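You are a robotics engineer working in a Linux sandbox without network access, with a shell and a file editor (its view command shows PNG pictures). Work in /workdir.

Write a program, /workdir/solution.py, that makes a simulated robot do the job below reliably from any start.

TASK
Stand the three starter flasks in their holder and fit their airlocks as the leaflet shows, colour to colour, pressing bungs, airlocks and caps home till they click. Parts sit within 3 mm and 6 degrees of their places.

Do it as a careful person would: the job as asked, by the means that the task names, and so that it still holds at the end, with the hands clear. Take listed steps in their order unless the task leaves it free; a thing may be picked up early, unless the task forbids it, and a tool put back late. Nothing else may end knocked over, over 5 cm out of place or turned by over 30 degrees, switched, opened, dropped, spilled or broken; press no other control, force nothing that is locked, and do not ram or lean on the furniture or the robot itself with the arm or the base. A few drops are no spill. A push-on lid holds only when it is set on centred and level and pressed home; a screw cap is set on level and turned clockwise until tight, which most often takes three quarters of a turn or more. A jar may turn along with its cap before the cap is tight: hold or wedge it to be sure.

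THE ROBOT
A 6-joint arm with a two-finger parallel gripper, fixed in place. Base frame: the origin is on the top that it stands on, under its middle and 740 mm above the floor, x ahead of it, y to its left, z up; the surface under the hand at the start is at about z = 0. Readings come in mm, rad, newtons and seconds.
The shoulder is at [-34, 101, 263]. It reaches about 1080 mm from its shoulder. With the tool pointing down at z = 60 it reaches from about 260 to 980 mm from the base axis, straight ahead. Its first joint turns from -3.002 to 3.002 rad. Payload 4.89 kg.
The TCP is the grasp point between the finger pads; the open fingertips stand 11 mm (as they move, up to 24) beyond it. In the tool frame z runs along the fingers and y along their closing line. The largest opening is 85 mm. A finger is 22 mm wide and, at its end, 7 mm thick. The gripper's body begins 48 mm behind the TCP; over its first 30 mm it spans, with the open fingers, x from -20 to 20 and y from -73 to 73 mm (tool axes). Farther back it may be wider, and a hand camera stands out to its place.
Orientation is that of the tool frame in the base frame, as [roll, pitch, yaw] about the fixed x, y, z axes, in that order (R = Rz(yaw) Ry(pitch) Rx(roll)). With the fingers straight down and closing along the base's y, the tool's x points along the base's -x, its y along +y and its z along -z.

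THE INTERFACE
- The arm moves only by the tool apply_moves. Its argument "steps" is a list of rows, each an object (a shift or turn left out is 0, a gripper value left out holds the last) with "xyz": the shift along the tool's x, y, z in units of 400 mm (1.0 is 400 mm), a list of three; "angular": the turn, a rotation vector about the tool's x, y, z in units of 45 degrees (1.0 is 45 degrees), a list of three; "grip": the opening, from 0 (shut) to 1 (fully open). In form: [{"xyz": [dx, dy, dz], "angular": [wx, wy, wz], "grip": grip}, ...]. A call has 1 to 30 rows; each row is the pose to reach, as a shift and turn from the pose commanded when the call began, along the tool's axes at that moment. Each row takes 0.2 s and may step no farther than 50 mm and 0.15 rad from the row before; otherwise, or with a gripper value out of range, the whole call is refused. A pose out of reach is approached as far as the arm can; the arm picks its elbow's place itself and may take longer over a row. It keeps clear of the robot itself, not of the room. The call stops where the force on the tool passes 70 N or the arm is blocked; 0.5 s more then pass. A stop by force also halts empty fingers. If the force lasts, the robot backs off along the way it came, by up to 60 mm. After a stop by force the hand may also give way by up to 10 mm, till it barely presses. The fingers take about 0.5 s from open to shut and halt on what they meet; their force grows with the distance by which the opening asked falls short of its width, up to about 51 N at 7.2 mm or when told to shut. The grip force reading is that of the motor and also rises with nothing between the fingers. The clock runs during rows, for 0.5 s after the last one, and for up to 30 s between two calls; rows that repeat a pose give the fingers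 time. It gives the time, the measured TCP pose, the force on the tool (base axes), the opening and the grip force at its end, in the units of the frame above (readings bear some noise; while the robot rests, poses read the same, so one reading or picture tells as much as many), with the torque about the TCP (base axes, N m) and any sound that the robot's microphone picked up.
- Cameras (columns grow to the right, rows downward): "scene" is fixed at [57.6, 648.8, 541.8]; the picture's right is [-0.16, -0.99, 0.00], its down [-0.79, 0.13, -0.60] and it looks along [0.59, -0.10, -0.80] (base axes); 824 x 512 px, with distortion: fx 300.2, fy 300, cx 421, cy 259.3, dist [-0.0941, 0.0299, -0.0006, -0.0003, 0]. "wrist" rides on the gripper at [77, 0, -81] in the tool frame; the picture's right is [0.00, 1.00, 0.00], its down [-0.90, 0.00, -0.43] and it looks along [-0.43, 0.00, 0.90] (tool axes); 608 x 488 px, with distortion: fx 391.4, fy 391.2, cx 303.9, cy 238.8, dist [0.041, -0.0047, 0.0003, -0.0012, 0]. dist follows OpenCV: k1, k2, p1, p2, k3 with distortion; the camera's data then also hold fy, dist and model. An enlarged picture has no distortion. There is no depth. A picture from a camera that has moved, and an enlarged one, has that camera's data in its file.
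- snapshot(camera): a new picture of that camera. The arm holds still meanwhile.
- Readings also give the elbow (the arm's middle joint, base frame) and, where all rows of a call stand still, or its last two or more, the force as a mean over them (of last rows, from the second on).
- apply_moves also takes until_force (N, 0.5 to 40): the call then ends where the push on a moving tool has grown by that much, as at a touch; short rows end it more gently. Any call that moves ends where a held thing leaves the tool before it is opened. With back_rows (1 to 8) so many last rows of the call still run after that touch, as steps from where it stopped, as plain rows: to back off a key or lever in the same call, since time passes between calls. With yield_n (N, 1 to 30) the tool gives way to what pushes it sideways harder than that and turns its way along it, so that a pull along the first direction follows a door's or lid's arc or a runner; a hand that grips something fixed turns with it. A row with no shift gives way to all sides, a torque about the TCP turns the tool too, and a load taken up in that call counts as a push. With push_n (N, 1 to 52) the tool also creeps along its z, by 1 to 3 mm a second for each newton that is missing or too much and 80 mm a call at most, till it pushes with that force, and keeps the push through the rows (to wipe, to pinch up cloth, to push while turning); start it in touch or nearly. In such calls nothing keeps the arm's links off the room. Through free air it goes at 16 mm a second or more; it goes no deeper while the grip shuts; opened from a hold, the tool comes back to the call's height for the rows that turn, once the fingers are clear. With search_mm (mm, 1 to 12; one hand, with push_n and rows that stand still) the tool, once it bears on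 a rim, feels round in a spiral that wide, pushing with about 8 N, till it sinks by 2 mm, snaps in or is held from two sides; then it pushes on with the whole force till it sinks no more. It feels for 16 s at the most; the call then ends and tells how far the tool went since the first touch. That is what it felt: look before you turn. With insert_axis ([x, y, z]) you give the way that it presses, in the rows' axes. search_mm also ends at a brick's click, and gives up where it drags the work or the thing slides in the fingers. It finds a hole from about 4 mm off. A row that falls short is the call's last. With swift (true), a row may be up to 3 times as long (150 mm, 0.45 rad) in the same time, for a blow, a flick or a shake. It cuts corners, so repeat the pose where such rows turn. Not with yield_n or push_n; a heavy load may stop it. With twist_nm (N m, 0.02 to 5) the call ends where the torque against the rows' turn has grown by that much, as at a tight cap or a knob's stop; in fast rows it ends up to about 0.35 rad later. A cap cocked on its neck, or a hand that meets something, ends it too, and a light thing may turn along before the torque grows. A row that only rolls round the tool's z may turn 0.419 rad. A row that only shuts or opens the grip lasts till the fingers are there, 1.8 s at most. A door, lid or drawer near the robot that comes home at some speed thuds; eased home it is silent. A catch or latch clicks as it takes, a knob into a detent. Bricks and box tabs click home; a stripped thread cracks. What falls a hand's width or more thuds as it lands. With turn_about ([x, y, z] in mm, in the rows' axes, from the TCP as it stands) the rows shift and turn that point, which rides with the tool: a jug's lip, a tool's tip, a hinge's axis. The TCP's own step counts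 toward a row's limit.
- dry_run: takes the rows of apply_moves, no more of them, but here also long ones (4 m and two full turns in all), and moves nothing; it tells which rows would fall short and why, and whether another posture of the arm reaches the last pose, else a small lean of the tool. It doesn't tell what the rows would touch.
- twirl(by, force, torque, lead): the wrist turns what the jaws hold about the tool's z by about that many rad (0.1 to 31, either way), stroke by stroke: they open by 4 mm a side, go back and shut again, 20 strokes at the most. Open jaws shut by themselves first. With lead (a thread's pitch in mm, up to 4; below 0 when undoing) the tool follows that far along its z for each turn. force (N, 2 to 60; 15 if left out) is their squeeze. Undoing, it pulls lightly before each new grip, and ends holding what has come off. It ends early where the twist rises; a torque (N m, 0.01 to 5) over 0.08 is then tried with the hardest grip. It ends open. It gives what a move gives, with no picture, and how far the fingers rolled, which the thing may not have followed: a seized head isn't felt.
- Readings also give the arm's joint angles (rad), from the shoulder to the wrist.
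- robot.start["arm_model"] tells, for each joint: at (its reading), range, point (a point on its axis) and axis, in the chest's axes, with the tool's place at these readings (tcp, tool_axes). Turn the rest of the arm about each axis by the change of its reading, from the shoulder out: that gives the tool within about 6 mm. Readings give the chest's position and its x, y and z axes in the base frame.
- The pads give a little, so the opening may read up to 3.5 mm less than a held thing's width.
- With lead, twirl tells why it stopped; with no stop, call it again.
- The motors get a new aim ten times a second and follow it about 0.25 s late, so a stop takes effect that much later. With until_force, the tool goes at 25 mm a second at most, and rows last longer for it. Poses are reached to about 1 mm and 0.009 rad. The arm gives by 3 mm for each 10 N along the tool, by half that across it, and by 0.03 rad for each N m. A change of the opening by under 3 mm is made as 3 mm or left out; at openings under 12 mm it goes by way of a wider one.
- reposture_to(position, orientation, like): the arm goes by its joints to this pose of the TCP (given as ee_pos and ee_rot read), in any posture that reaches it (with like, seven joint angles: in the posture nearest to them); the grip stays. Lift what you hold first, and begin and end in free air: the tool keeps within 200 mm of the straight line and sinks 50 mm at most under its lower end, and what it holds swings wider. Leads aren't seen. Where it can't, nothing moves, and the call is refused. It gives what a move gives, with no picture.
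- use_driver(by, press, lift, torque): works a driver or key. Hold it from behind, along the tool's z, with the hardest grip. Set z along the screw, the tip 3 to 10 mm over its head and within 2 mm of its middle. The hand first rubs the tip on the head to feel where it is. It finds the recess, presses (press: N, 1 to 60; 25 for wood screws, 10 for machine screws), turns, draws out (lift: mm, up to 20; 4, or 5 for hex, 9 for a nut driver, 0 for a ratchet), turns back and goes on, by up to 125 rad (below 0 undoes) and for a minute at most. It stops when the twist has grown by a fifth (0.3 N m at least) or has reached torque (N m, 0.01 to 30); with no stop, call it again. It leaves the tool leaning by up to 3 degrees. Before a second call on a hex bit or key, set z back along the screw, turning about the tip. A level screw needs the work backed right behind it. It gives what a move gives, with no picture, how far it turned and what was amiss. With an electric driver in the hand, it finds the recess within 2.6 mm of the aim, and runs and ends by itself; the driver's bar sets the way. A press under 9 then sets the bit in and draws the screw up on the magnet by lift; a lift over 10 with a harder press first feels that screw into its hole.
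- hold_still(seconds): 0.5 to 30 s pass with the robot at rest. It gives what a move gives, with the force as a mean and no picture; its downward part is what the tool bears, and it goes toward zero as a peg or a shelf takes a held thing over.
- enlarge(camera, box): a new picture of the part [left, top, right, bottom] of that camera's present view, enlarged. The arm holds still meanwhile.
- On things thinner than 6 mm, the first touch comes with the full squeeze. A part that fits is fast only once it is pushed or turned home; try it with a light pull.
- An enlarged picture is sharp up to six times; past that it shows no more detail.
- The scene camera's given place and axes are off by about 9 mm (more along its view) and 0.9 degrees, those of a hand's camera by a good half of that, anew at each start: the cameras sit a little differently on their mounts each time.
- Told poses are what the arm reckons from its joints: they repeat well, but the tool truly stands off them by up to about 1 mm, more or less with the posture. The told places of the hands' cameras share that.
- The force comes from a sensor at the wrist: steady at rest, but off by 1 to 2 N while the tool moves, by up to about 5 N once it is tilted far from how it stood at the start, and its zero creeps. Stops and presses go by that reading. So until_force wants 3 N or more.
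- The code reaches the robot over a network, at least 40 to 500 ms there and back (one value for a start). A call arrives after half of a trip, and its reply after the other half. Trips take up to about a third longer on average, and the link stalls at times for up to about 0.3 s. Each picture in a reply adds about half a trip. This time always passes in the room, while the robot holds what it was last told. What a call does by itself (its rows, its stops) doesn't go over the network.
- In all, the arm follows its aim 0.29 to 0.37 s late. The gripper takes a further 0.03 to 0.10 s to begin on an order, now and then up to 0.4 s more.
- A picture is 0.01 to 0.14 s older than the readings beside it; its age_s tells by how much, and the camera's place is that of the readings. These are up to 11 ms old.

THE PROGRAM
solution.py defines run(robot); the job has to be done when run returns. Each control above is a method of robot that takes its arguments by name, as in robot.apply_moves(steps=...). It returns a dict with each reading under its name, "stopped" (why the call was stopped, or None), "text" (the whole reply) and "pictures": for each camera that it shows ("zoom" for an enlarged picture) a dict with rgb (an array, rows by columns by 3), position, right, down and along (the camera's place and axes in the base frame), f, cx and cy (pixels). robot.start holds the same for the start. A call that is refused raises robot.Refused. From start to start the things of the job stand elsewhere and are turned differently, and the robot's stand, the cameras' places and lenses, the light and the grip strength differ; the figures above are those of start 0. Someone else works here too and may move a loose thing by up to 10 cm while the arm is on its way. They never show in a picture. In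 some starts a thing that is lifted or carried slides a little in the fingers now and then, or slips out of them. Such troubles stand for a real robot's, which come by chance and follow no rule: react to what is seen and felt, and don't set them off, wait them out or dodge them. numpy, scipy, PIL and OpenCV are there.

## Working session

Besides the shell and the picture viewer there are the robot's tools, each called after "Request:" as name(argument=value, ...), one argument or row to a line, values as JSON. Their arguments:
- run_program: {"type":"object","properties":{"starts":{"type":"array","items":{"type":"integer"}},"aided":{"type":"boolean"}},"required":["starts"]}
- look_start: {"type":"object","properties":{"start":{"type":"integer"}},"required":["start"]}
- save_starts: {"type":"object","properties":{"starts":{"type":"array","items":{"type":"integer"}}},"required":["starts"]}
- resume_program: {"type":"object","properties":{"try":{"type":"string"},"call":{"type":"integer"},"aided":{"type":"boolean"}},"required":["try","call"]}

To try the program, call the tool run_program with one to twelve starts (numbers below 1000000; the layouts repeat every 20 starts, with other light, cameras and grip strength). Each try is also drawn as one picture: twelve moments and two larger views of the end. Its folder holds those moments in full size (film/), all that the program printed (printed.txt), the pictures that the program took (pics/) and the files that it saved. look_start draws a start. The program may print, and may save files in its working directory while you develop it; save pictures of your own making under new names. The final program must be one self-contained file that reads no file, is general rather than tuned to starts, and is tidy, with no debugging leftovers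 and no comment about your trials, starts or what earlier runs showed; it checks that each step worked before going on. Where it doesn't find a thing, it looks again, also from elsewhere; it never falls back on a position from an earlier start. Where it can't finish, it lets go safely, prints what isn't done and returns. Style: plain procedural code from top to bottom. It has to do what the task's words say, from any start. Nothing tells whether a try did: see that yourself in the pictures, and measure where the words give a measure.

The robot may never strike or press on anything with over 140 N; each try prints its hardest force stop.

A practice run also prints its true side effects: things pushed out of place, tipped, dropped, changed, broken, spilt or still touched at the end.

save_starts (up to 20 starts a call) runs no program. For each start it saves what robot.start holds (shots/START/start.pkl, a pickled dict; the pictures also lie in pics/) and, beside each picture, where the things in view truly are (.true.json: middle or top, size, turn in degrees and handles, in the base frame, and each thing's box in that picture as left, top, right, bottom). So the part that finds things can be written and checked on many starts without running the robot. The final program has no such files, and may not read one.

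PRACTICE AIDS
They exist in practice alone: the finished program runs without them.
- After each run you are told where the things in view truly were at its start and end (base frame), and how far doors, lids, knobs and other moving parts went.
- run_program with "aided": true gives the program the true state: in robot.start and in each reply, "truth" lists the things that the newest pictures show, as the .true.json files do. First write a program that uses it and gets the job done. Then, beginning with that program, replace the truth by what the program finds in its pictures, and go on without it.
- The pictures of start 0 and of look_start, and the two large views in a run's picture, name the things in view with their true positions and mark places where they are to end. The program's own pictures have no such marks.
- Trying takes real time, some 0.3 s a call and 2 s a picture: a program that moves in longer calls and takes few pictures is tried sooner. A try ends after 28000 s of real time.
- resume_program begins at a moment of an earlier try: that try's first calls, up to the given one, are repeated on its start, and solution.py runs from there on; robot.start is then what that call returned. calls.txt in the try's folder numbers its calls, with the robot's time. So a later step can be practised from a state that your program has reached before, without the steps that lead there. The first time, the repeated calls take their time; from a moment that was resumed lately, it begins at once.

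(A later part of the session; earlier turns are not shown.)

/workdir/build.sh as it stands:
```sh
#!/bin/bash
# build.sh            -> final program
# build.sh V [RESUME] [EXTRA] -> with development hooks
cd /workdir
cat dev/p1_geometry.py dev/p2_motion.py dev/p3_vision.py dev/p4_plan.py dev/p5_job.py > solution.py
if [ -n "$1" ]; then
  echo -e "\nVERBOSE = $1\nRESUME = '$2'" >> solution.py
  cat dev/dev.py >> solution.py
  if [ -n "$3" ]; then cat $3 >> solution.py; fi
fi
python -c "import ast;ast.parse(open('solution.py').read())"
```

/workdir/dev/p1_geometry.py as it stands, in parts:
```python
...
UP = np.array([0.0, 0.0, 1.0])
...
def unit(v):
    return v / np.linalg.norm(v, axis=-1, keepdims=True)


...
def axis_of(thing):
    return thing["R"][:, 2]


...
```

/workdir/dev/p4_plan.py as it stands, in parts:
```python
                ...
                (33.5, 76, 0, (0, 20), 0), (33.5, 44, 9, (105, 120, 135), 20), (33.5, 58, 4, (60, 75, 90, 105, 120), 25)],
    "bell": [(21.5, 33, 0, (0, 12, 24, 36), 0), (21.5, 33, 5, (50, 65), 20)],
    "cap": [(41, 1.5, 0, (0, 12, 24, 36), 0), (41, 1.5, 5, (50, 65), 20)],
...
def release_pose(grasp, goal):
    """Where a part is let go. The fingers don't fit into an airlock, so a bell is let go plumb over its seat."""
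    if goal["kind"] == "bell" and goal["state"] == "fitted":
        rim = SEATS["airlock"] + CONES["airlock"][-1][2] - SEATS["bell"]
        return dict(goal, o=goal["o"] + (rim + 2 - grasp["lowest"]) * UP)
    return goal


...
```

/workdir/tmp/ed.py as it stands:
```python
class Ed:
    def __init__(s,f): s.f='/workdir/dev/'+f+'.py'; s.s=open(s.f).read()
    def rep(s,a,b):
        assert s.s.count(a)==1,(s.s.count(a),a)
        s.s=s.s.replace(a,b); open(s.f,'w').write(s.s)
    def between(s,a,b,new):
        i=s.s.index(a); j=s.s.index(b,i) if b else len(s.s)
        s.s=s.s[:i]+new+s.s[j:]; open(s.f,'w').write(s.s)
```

```bash
cd /workdir; python - <<'E'
exec(open('tmp/ed.py').read())
e=Ed('p4_plan')
e.rep('''"bell": [(21.5, 33, 0, (0, 12, 24, 36), 0), (21.5, 33, 5, (50, 65), 20)],''','''"bell": [(21.5, 33, 0, (0,), 0), (21.5, 33, 0, (12, 24, 36), 12), (21.5, 33, 5, (50, 65), 30)],''')
e.rep('''    """Where a part is let go. The fingers don't fit into an airlock, so a bell is let go plumb over its seat."""''','''    """Where a part is let go. The fingers don't fit into an airlock, so a bell is let go from the rim's height:
    plumb over its seat, and a little uphill of that where the airlock leans."""''')
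e.rep('''goal["o"] + (rim + 2 - grasp["lowest"]) * UP)''','''goal["o"] + (rim + 2 - grasp["lowest"]) * unit(UP - 0.3 * axis_of(goal)))''')
E
./build.sh 0; cat dev/p3_vision.py
```

```text
# ---------------------------------------------------------------- pictures

# How a face looks. The first four are told by their colour; "glass" may look like anything.
LOOKS = ("red", "yellow", "blue", "grey", "bare", "glass", "hidden")
GREY, BARE, GLASS, HIDDEN = range(3, 7)
TABLE_CHROMA = np.array([0.27, 0.30])


def prepare(raw, on_hand):
    """A picture without distortion, with its camera's data."""
    lens = np.array([[raw["f"], 0, raw["cx"]], [0, raw.get("fy", raw["f"]), raw["cy"]], [0, 0, 1]], float)
    size = raw["rgb"].shape[1::-1]
    u, v = cv2.initUndistortRectifyMap(lens, np.array(raw.get("dist", [0] * 5), float), None, lens, size, cv2.CV_32F)
    left, _, right = np.linalg.svd(np.array([raw["right"], raw["down"], raw["along"]], float))
    axes, place = left @ right, np.array(raw["position"], float)
    tool = axes.T @ S.camera_axes
    return {"rgb": cv2.remap(raw["rgb"].astype(np.float32), u, v, cv2.INTER_CUBIC, None, cv2.BORDER_REPLICATE),
            "outside": (u < 1) | (v < 1) | (u > size[0] - 2) | (v > size[1] - 2),
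            "f": lens.diagonal()[:2], "centre": lens[:2, 2], "place": place, "axes": axes,
            "hand": (place - tool @ S.camera_place, tool, S.width) if on_hand else None}


def chroma(pic):
    rgb = np.log(np.maximum(cv2.GaussianBlur(pic["rgb"], (0, 0), 0.7), 0) + 4)
    return rgb[..., :2] - rgb[..., 1:]


def classify(pic, cast):
    """Add, for each look, a map from 0 to 1 of where the picture shows it."""
    u, v = np.moveaxis(chroma(pic) - cast, -1, 0)
    light = cv2.GaussianBlur(pic["rgb"].max(-1), (0, 0), 0.7)
    lit = (light - 28) / 16
    margins = [np.minimum.reduce([(u - v - 0.3) / 0.2, (u - 0.35) / 0.2, lit]),
               np.minimum.reduce([(v - u - 0.3) / 0.2, (0.33 + 0.06 * v - u) / 0.08, lit]),
               np.minimum.reduce([(-u - v - 0.33) / 0.14, lit]),
               np.minimum.reduce([(0.35 - u - v) / 0.14, (0.11 + u + v) / 0.1, (0.2 - abs(u - v)) / 0.1, (light - 55) / 25])]
    pic["maps"] = np.stack([np.clip(m + 0.5, 0, 1) for m in margins], -1).astype(np.float32)
    pic["light"] = light
    return pic


def take_picture():
    """A new picture from the hand; its camera's pose also tells the tool's pose more finely than the readings."""
    pic = prepare(S.robot.snapshot(camera="wrist")["pictures"]["wrist"], True)
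    set_pose(*pic["hand"][:2])
    return classify(pic, S.cast)


def camera(pic):
    """The place of a picture's camera, and its right, down and along as rows."""
    if pic["hand"] is None:
        return pic["place"], pic["axes"]
    return pic["place"] + S.mount[:3] @ pic["axes"], turn(S.mount[3:]).T @ pic["axes"]


def pixels(pic, seen):
    """Where points that are given in the camera's axes show in the picture."""
    return pic["centre"] + pic["f"] * seen[..., :2] / np.maximum(seen[..., 2:], 8)


def project(pic, points):
    place, axes = camera(pic)
    return pixels(pic, (points - place) @ axes.T)


def at_height(pic, pixel, z):
    """The point at height z that shows at a pixel."""
    place, axes = camera(pic)
    ray = np.r_[(pixel - pic["centre"]) / pic["f"], 1] @ axes
    return place + ray * (z - place[2]) / min(ray[2], -1e-3)


def sample(image, points, outside=0):
    points = points.astype(np.float32)
    return cv2.remap(image, points[..., 0], points[..., 1], cv2.INTER_LINEAR, None, cv2.BORDER_CONSTANT, outside)


def corners(low, high):
    return np.array([(x, y, z) for x in (low[0], high[0]) for y in (low[1], high[1]) for z in (low[2], high[2])], float)


def faces_of(thing):
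    """The convex pieces of a thing as (points in its own axes, look)."""
    key = thing["kind"], thing["colour"]
    if key not in S.faces:
        if thing["kind"] == "holder":
            faces = [(circle(29.4, POCKET_FLOOR + 0.2, 48) + (pocket_x(c), 0, 0), c) for c in COLOURS]
            faces += [(corners((-36, -67, HOLDER_TOP), (36, -49, HOLDER_TOP)) + (pocket_x(c), 0, 0), c) for c in COLOURS]
            faces += [(corners((164, -17, 0), (188, 17, 8)) * (side, 1, 1), "glass") for side in (-1, 1)]
        elif thing["kind"] == "stand":
            faces = [(corners(STAND_SIZE * (-0.5, -0.5, 0), STAND_SIZE * (0.5, 0.5, 1)), "bare")]
        elif thing["kind"] == "leaflet":
            sheet = corners((-LEAFLET_WIDTH / 2, 0, 0), (LEAFLET_WIDTH / 2, 0, LEAFLET_LENGTH))
            faces = [(sheet @ turn([-LEAFLET_LEAN, 0, 0]).T, "grey")]
        else:
            faces = [(np.vstack([circle(r0, h0, 40), circle(r1, h1, 40)]), thing["colour"] if look == "colour" else look)
                     for h0, r0, h1, r1, look in CONES[thing["kind"]]]
        S.faces[key] = [(points, LOOKS.index(look)) for points, look in faces]
    return S.faces[key]


def fill(image, outline, value):
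    cv2.fillConvexPoly(image, np.round(np.clip(outline, -2e4, 2e4) * 16).astype(np.int32), value, cv2.LINE_8, 4)


def hull_order(points):
    return cv2.convexHull(points.astype(np.float32), returnPoints=False)[:, 0]


def hand_mask(pic):
    """Where a picture shows nothing, or the robot's own fingers."""
    mask = pic["outside"].astype(np.uint8)
    if pic["hand"] is not None:
        p, R, width = pic["hand"]
        y, z, slack = width / 2, fingertip(width), S.mount_slack
        pad = np.vstack([corners((-11 - slack, y - slack, z - 39), (11 + slack, y + 7 + slack, z + slack / 2)),
                         corners((-8 - slack, y, z - 39), (8 + slack, y + 14 + slack, z - 10))])
        link = np.vstack([corners((-12 - slack, y + 4, z - 42), (12 + slack, y + 15 + slack, z - 34)),
                          corners((-15 - slack, y + 10, z - 58), (15 + slack, y + 30 + slack, z - 46)),
                          corners((-19 - slack, y / 2 + 4, -56), (19 + slack, y / 2 + 20, -50))])
        for piece in (pad, link):
            for side in (-1, 1):
                outline = project(pic, p + (piece * (1, side, 1)) @ R.T)
                fill(mask, outline[hull_order(outline)], 1)
    return mask > 0


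def outlines(pic, things):
    """The things' faces in a picture, farthest first, as (thing, look, outline in pixels, outline in space)."""
    place, axes = camera(pic)
    size = np.array(pic["outside"].shape[::-1])
    found = []
    for thing in things:
        squash = min(S.width / 39, 1) if thing is S.held and thing["kind"] == "bung" else 1
        for points, look in faces_of(thing):
            points = to_world(thing, points * (1, squash, 1))
            seen = (points - place) @ axes.T
            flat = pixels(pic, seen)
            if seen[:, 2].max() > 20 and np.all(flat.max(0) > 0) and np.all(flat.min(0) < size):
                order = hull_order(flat)
                depth = np.linalg.norm(points.mean(0) - place) + 1e4 * (thing["kind"] not in CONES)
                found.append((depth, thing, look, flat[order], points[order]))
    return [face[1:] for face in sorted(found, key=lambda face: -face[0])]


def draw(pic, things):
    """The picture as it is expected: the number of the face at each pixel, the faces, and each number's look."""
    faces = outlines(pic, things)
    numbers = np.zeros(pic["outside"].shape, np.uint8)
    for number, (_, _, outline, _) in enumerate(faces, 1):
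        fill(numbers, outline, number)
    numbers[hand_mask(pic)] = len(faces) + 1
    return numbers, faces, np.array([BARE] + [face[1] for face in faces] + [HIDDEN])


# ---------------------------------------------------------------- measuring by edges

def find_edges(pic, drawing, things, reach):
    """Points on the things' expected edges, the edges' normals, and how far out along these they really show."""
    numbers, faces, looks = drawing
    ours = np.array([False] + [any(face[0] is thing for thing in things) for face in faces] + [False])

    def number_at(points):
        return cv2.remap(numbers, points[None].astype(np.float32), None, cv2.INTER_NEAREST, None,
                         cv2.BORDER_CONSTANT, len(faces) + 1)[0]

    found = []
    for number in np.flatnonzero(ours):
        _, look, outline, points = faces[number - 1]
        sides = np.roll(outline, -1, 0) - outline
        ends = np.cumsum(np.linalg.norm(sides, axis=1))
        if ends[-1] < 8:
            continue
        steps = np.arange(0.5, ends[-1], max(2.5, ends[-1] / 150))
        side = np.searchsorted(ends, steps)
        share = (ends[side] - steps) / np.linalg.norm(sides[side], axis=1)
        points = share[:, None] * points[side] + (1 - share[:, None]) * np.roll(points, -1, 0)[side]
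        flat, normal = project(pic, points), unit(sides[side] @ [[0, -1], [1, 0]])
        beyond = number_at(flat + 2.2 * normal)
        keep = number_at(flat - 0.8 * normal) == number
        keep &= (looks[beyond] != look) | ((look == GREY) & ~ours[beyond])
        keep &= (look < BARE) | (ours[beyond] & (looks[beyond] < BARE))
        for distance in (2.2, 3 + reach, -3 - reach):
            keep &= looks[number_at(flat + distance * normal)] != HIDDEN
        found.append((points[keep], normal[keep], np.full(keep.sum(), look), looks[beyond][keep]))
    if sum(len(face[0]) for face in found) < 6:
        return np.zeros((0, 3)), np.zeros((0, 2)), np.zeros(0)
    points, normal, inner, outer = (np.concatenate(column) for column in zip(*found))

    sign = (inner[:, None] == np.arange(4)).astype(float) - (outer[:, None] == np.arange(4))
    return locate_edges(pic, pic["maps"], sign, (inner == GREY) & (outer >= GREY), points, normal, reach)


def finger_edges(pic, reach):
    """The same for the far sides and the ends of the finger pads."""
    p, R, width = pic["hand"]
    y, z = width / 2, fingertip(width)
    points, normals = [], []
    for side in (-1, 1):
        middle = project(pic, p + R @ (0, side * y, z - 15))
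        for a, b in (((-11, side * y, z - 30), (-11, side * y, z - 7)), ((-5, side * y, z), (5, side * y, z))):
            points.append(p + np.linspace(a, b, 10) @ R.T)
            first, last = project(pic, points[-1][[0, -1]])
            normal = unit((last - first) @ [[0, -1], [1, 0]])
            normals += [normal * np.sign(normal @ (first - middle))] * 10
    dark = np.clip(3 - 4 * pic["light"] / np.median(pic["light"]), 0, 1)
    return locate_edges(pic, dark, np.ones((40, 1)), np.zeros(40, bool), np.vstack(points), np.array(normals), reach)


def locate_edges(pic, maps, sign, pale, points, normal, reach):
    """Search along each normal for the step down in a signed sum of maps; at pale points any contrast counts too."""
    flat = project(pic, points)
    along = np.arange(-reach - 3, reach + 3.1, 0.5)

    def steps_in(image):
        profile = sample(image, flat[:, None] + along[:, None] * normal[:, None])
        total = np.cumsum(profile.reshape(len(flat), len(along), -1), 1)
        return (2 * total[:, 6:-6] - total[:, :-12] - total[:, 12:]) / 6

    step = np.sum(steps_in(maps) * sign[:, None], -1)
    contrast = np.linalg.norm(steps_in(pic["rgb"]), axis=-1) / (sample(pic["light"], flat[None]).T + 20)
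    step[pale] = 0.2 * step[pale] + 0.9 * (contrast / (contrast + 0.12))[pale]
    best = np.argmax(step * (1 - 0.3 * (along[6:-6] / reach) ** 2), 1)
    offset = along[6:-6][best] + 0.25

    # The edge lies where the colour is half way between those on its two sides.
    rgb = sample(pic["rgb"], flat[:, None] + (offset[:, None] + np.arange(-3, 3.1, 0.5))[..., None] * normal[:, None])
    inside, outside = rgb[:, :3].mean(1, keepdims=True), rgb[:, -3:].mean(1, keepdims=True)
    mix = np.sum((rgb - outside) * (inside - outside), -1) / (np.sum((inside - outside) ** 2, -1) + 1)
    fine = 0.5 * np.clip(mix[:, 2:-2], -0.2, 1.2).sum(1) - 2.25
    keep = step[np.arange(len(best)), best] > 0.35
    return points[keep], normal[keep], (offset + np.clip(fine, -1.5, 1.5))[keep]


def freedom(things, pivot, frame, shifts, turns):
    """Things that move as one: by about these shifts along a frame's axes, and these turns about them at a pivot."""
    return {"things": things, "pivot": np.array(pivot, float), "frame": frame,
            "spread": np.r_[np.broadcast_to(shifts, 3), np.broadcast_to(turns, 3)] + 1e-6}


def adjust(pics, groups, reaches=(10, 5, 3, 2), calibrate=False):
    """Move the groups, and the camera on its mount if asked, till their edges fit; gives each one's fitting points."""
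    spread = np.concatenate([group["spread"] for group in groups] + [calibrate * np.repeat([5, 0.012], 3) + 1e-6])
    moved = np.r_[np.zeros(6 * len(groups)), calibrate * S.mount]
    others = [thing for thing in known_things() if not any(thing is t for g in groups for t in g["things"])]
    fitting = np.zeros(len(groups), int)
    for reach in reaches:
        rows, offsets, weights, owners = [], [], [], []
        for pic in pics:
            place, axes = camera(pic)
            drawing = draw(pic, others + [thing for group in groups for thing in group["things"]])
            edges = [find_edges(pic, drawing, group["things"], reach) for group in groups]
            for i, (points, normal, offset) in enumerate(edges + ([finger_edges(pic, 2 * reach)] if calibrate else [])):
                seen = (points - place) @ axes.T
                normal = normal * pic["f"] / seen[:, 2:]
                slope = np.c_[normal, -np.sum(normal * seen[:, :2], 1) / seen[:, 2]]
                row = np.zeros((len(points), len(spread)))
                if i < len(groups):
                    lever, frame = points - groups[i]["pivot"], groups[i]["frame"]
                    row[:, 6 * i:6 * i + 6] = np.c_[slope @ axes @ frame, np.cross(lever, slope @ axes) @ frame]
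                row[:, -6:] = -np.c_[slope, np.cross(seen, slope)]
                rows.append(row * spread)
                offsets.append(offset)
                weights.append(np.full(len(points), 4 / (1 + len(points) / 40)))
                owners.append(np.full(len(points), i))
        rows, offsets, weights, owners = (np.concatenate(column) for column in (rows, offsets, weights, owners))
        misfit = 0 * offsets
        for tolerance in np.geomspace(reach, max(0.7, reach / 5), 6):
            weighted = rows.T * weights / (1 + (misfit / tolerance) ** 2) ** 2
            step = np.linalg.solve(weighted @ rows + np.eye(len(spread)), weighted @ offsets - moved / spread)
            misfit = offsets - rows @ step
        step *= spread
        moved += step
        for i, group in enumerate(groups):
            shift, twist = group["frame"] @ step[6 * i:6 * i + 3], turn(group["frame"] @ step[6 * i + 3:6 * i + 6])
            for thing in group["things"]:
                thing["o"] = group["pivot"] + shift + twist @ (thing["o"] - group["pivot"])
                thing["R"] = twist @ thing["R"]
            group["pivot"] = group["pivot"] + shift
            fitting[i] = np.sum(abs(misfit[owners == i]) < 1.2)
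        if calibrate:
            S.mount = moved[-6:].copy()
    return fitting


# ---------------------------------------------------------------- finding things

def top_view(pics, images, grid):
    """The mean of the pictures' images at the points of a grid in space; 0 where none of them sees."""
    total, count = 0, 0
    for pic, image in zip(pics, images):
        flat = project(pic, grid)
        seen = 1 - sample(hand_mask(pic).astype(np.float32), flat, 1)[..., None]
        total, count = total + seen * sample(image, flat).reshape(*grid.shape[:2], -1), count + seen
    return (total / np.maximum(count, 1)).astype(np.float32)


def best_match(view, grid, pattern, radius, yaws):
    """The place and turn at which a pattern fits all layers of a top view best, and how well."""
    cell = np.linalg.norm(grid[1, 0] - grid[0, 0])
    x, y = np.mgrid[-int(radius / cell):int(radius / cell) + 1, -int(radius / cell):int(radius / cell) + 1] * cell
    best = (-np.inf,)
    for yaw in yaws:
        weights = pattern(x * np.cos(yaw) + y * np.sin(yaw), y * np.cos(yaw) - x * np.sin(yaw))
        fits = [cv2.filter2D(view[..., i], -1, w.astype(np.float32), borderType=cv2.BORDER_CONSTANT)
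                for i, w in enumerate(weights)]
        fit = np.prod(np.maximum(fits, 0.02), 0) ** (1 / len(fits))
        if fit.max() > best[0]:
            best = fit.max(), grid[np.unravel_index(fit.argmax(), fit.shape)] * (1, 1, 0), yaw
    return best


def share(region):
    return region / max(region.sum(), 1)


def holder_pattern(x, y):
    weights = []
    for colour in COLOURS:
        radius, along = np.hypot(x - pocket_x(colour), y), abs(x - pocket_x(colour))
        label = (along < 36) & (abs(y + 58) < 9)
        around = ((radius > 35) & (radius < 44)) | ((along < 50) & (abs(y + 79) < 6)) | ((abs(along - 50) < 7) & (abs(y + 58) < 9))
        weights.append((share(radius < 29) + share(label) - 2 * share(around)) / 2)
    return weights


def grid_of(low, high, z, cell):
    x, y = np.mgrid[low[0]:high[0]:cell, low[1]:high[1]:cell]
    return np.stack([x, y, 0 * x + z], -1)


def find_holder(pics, low=(-500, -1100), high=(1150, 1100), cell=6.0):
    grid = grid_of(low, high, 13, cell)
    tints = [np.clip(chroma(pic) @ [[1, -1.6, -0.9], [-1, 1, -0.9]] + (0, 0.1, 0), 0, 1) for pic in pics]
    view = top_view(pics, [tint.astype(np.float32) for tint in tints], grid)
    fit, place, yaw = best_match(view, grid, holder_pattern, 180, np.radians(np.arange(0, 360, 3)))
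    return fit, new_thing("holder", None, place, turn(yaw * UP))


def stand_pattern(x, y):
    holes = [np.hypot(x - place, y) for place in (-66, 0, 66)]
    body, around = (abs(x) < 90) & (abs(y) < 26), (abs(x) < 105) & (abs(y) < 41)
    return [share((r > 8) & (r < 14)) - share(r < 4.5) for r in holes] + [2 * share(body) - 2 * share(around & ~body)]


def leaflet_pattern(x, y):
    sheet = (abs(x) < LEAFLET_WIDTH / 2) & (y > 0) & (y < 45)
    before = (abs(x) < LEAFLET_WIDTH / 2) & (y < 0) & (y > -25)
    beside = (abs(abs(x) - LEAFLET_WIDTH / 2 - 20) < 20) & (y > 0) & (y < 45)
    return [share(sheet) - 0.7 * share(before) - 0.3 * share(beside)]


def find_fixtures(pics):
    """Find the leaflet and the airlock stand, which the hand has to keep clear of."""
    wood = [np.clip(np.log((pic["light"] + 1) / cv2.blur(pic["light"] + 1, (99, 99))), -0.7, 0.3)
            * (1 - pic["maps"].max(-1)) for pic in pics]
    searches = [("leaflet", 3, 5.0, [pic["maps"][..., GREY] for pic in pics], leaflet_pattern, 260, range(-30, 31, 2)),
                ("stand", STAND_SIZE[2], 2.5, [np.dstack([light] * 4) for light in wood], stand_pattern, 115, range(-90, 90, 3))]
    S.fixtures = []
    for kind, z, cell, images, pattern, radius, turns in searches:
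        grid = to_world(S.holder, grid_of(*WORK_AREA, z, cell))
        fit, place, angle = best_match(top_view(pics, images, grid), grid, pattern, radius, np.radians(turns))
        if fit > 0.2:
            S.fixtures.append(new_thing(kind, None, place, turn((yaw_of(S.holder) + angle) * UP)))
            if kind == "leaflet":
                adjust(pics, [on_table(S.fixtures[-1])], (14, 8, 4))


def on_table(thing, shift=12):
    return freedom([thing], thing["o"], np.eye(3), (shift, shift, 0), (0, 0, 0.1 * (thing["kind"] not in CONES)))


def at_rest(thing):
    """The ways in which a loose part may stand off its present pose."""
    axis = axis_of(thing)
    if abs(axis[2]) > 0.95 and (thing["kind"] == "airlock" or thing["kind"] == "flask" and thing["o"][2] > 3):
        return freedom([thing], middle_of(thing), np.eye(3), (12, 12, 3), (0.08, 0.08, 0))
    if abs(axis[2]) > 0.95:
        return on_table(thing)
    along = unit(axis * (1, 1, 0))
    tipped = thing["kind"] == "airlock" and not thing.get("flat")
    return freedom([thing], middle_of(thing), np.stack([along, np.cross(UP, along), UP], 1),
                   (12, 12, 6 * tipped), (0, 0.25 * tipped, 0.25))


def backdrop(pic, thing):
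    """For each look: where a picture speaks for or against a thing, where else it shows the look, and what is open."""
    numbers, faces, looks = draw(pic, [other for other in known_things() if other is not thing])
    covering = np.array([False] + [face[0]["kind"] in CONES for face in faces] + [True])[numbers]
    layers = {}
    for look in {look for _, look in faces_of(thing) if look < BARE}:
        taken = cv2.dilate((covering | (looks[numbers] == look) | (looks[numbers] == GLASS)).astype(np.uint8),
                           np.ones((3, 3))) > 0
        shown = pic["maps"][..., look]
        lettering = cv2.dilate(pic["maps"][..., GREY], np.ones((2, 2))) if thing["kind"] == "flask" else 0
        against = np.where(covering, 0, np.maximum(1 - shown - lettering, 0))
        against = against * (0.55 if thing["kind"] == "bell" else 1)  # its shaded side takes on the table's colour
        layers[look] = np.dstack([np.where(taken, 0, shown), against]).astype(np.float32)
    return layers


def match(pic, layers, thing, search):
    """How like a thing the picture is at the best shift within a search range, how much of it shows, and that shift."""
    faces = outlines(pic, [thing])
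    if not faces:
        return 0, 0, np.zeros(2)
    every = np.vstack([face[2] for face in faces])
    low, high = np.floor(every.min(0)) - 10, np.ceil(every.max(0)) + 10
    if max(high - low) > 700:
        return 0, 0, np.zeros(2)
    expected = np.full((high - low).astype(int)[::-1], BARE, np.uint8)
    for _, look, outline, _ in faces:
        fill(expected, outline - low, look)
    move = np.array([[1, 0, search - low[0]], [0, 1, search - low[1]]], float)
    fits, amounts = [], []
    for look, layer in layers.items():
        region = (expected == look).astype(np.uint8)
        rim = (cv2.dilate(region, np.ones((9, 9))) > cv2.dilate(region, np.ones((3, 3)))) & (expected != GLASS)
        patch = cv2.warpAffine(layer, move, tuple((high - low).astype(int) + 2 * search), flags=cv2.INTER_NEAREST)
        pro, contra, stray = (cv2.matchTemplate(patch[..., i], share(part).astype(np.float32), cv2.TM_CCORR)
                              for i, part in ((0, region), (1, region), (0, rim)))
        amounts.append(pro + contra)
        fits.append((pro - contra) / np.maximum(pro + contra, 0.4) - stray)
    fit = np.mean(fits, 0)
    at = np.unravel_index(fit.argmax(), fit.shape)
    return fit[at], np.mean(amounts, 0)[at], np.array(at[::-1]) - search


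def hole_mismatch(pic, thing):
    """1 where a bung's top shows no hole or a cap's top shows one, else 0."""
    top = length_of(thing)
    if thing["kind"] not in ("bung", "cap") or angle_between(camera(pic)[0] - thing["o"], axis_of(thing)) > 0.9:
        return 0
    inner, outer = (sample(pic["light"], project(pic, to_world(thing, circle(r, top - 1, 12)))[None]) for r in (2.5, 12))
    return float((np.percentile(inner, 30) < 0.72 * np.median(outer)) != (thing["kind"] == "bung"))


def likeness(pics, thing, backdrops=None):
    """How like a thing at its pose the pictures are, from -1 to 1, and how many full views of it they amount to."""
    total, amount = 0, 0
    for pic, layers in zip(pics, backdrops or [backdrop(pic, thing) for pic in pics]):
        fit, shown, _ = match(pic, layers, thing, 2)
        total, amount = total + shown * (fit - 0.5 * hole_mismatch(pic, thing)), amount + shown
    return total / max(amount, 0.3), amount


def colour_shown(pic, part):
    """How much of what should be in sight of a part shows its colours, from 0 to 1; 1 if next to nothing is in sight."""
    numbers, faces, looks = draw(pic, known_things())
    own = np.array([False] + [face[0] is part and face[1] < BARE for face in faces] + [False])[numbers]
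    own = cv2.erode(own.astype(np.uint8), np.ones((3, 3))) > 0
    return pic["maps"][own, looks[numbers[own]]].mean() if own.sum() > 150 else 1.0


def resting_poses(kind, place, fallen):
    """The ways in which a part may rest near a place: (its axis, the height of its lower end's middle)."""
    grounds = [0, POCKET_FLOOR + 2, HOLDER_TOP] if distance_to(S.holder, place * (1, 1, 0)) < 25 else [0]
    lying = [(lying_axis(kind, level(yaw)), LYING[kind][1]) for yaw in np.arange(24) * np.pi / 12]
    if kind == "airlock":
        poses = lying + [(-UP, 94)] * fallen
        if any(thing["kind"] == "stand" and distance_to(thing, place) < 25 for thing in S.fixtures):
            poses.append((UP, 8))
    else:
        poses = [(UP, 0)] + (lying + [(-UP, 32)] * (kind == "bung")) * fallen
    return [(axis, z + ground) for axis, z in poses for ground in (grounds if fallen or kind in ("flask", "airlock") else [0])]


def find_part(pics, thing, near=None, fallen=False):
    """Look for a part in the pictures, everywhere or near a place; True if it was found, and then it has its pose."""
    kind = thing["kind"]
    mark = {"flask": 69, "bung": 24, "airlock": 42, "bell": 24, "cap": 8}[kind]  # the height of its coloured middle
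    look = GREY if kind == "bell" else LOOKS.index(thing["colour"])
    backdrops = [backdrop(pic, thing) for pic in pics]
    guesses = []
    for pic, layers in zip(pics, backdrops):
        blobs = cv2.morphologyEx((layers[look][..., 0] > 0.5).astype(np.uint8), cv2.MORPH_OPEN, np.ones((2, 2)))
        _, _, stats, centres = cv2.connectedComponentsWithStats(cv2.dilate(blobs, np.ones((3, 3))))
        for (_, _, width, height, area), centre in zip(stats[1:], centres[1:]):
            place = at_height(pic, centre, mark if kind == "flask" else 20)
            scale = pic["f"][0] / np.linalg.norm(place - camera(pic)[0])
            if not 120 < area / scale ** 2 < 15000 or not is_on_bench(place):
                continue
            if near is not None and np.linalg.norm((place - near)[:2]) > 190:
                continue
            found = []
            for axis, z in resting_poses(kind, place, fallen):
                guess = dict(thing, R=align(UP, axis), flat=False)
                guess["o"] = at_height(pic, centre, z + mark * axis[2]) - mark * axis
                search = int(max(width, height) / 2 + (20 if kind == "flask" else 4) * scale)
                fit, _, shift = match(pic, layers, guess, min(search, 90))
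                guess["o"] = at_height(pic, centre + shift, z + mark * axis[2]) - mark * axis
                found.append((fit - 0.5 * hole_mismatch(pic, guess), guess))
            guesses += [(fit, guess) for fit, guess in sorted(found, key=lambda g: -g[0])[:3]
                        if fit > 0.05 and is_on_bench(middle_of(guess))]
    guesses = [guess for _, guess in sorted(guesses, key=lambda g: -g[0])[:24]]
    guesses.sort(key=lambda guess: -weigh(*likeness(pics, guess, backdrops)))
    best, before = (0.25, None), dict(thing)
    for guess in guesses[:3]:
        thing.update(guess)
        adjust(pics, [at_rest(thing)], (8, 4, 2))
        best = max(best, (weigh(*likeness(pics, thing, backdrops)), dict(thing)), key=lambda b: b[0])
    thing.update(best[1] or before)
    if best[1] is not None:
        thing["state"] = "loose"
        level_out(pics, thing)
    return best[1] is not None


def weigh(fit, amount):
    return fit * amount / (amount + 0.3)


def level_out(pics, thing):
    """An airlock that all but lies flat on the table does lie flat."""
    if thing["kind"] == "airlock" and abs(axis_of(thing)[2]) < 0.1 and on_axis(thing, 64)[2] < 19.5:
        middle, axis = on_axis(thing, 64), unit(axis_of(thing) * (1, 1, 0))
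        thing.update(o=np.r_[middle[:2], 17] - 64 * axis, R=align(UP, axis), flat=True)
        adjust(pics, [at_rest(thing)], (3, 2))
```

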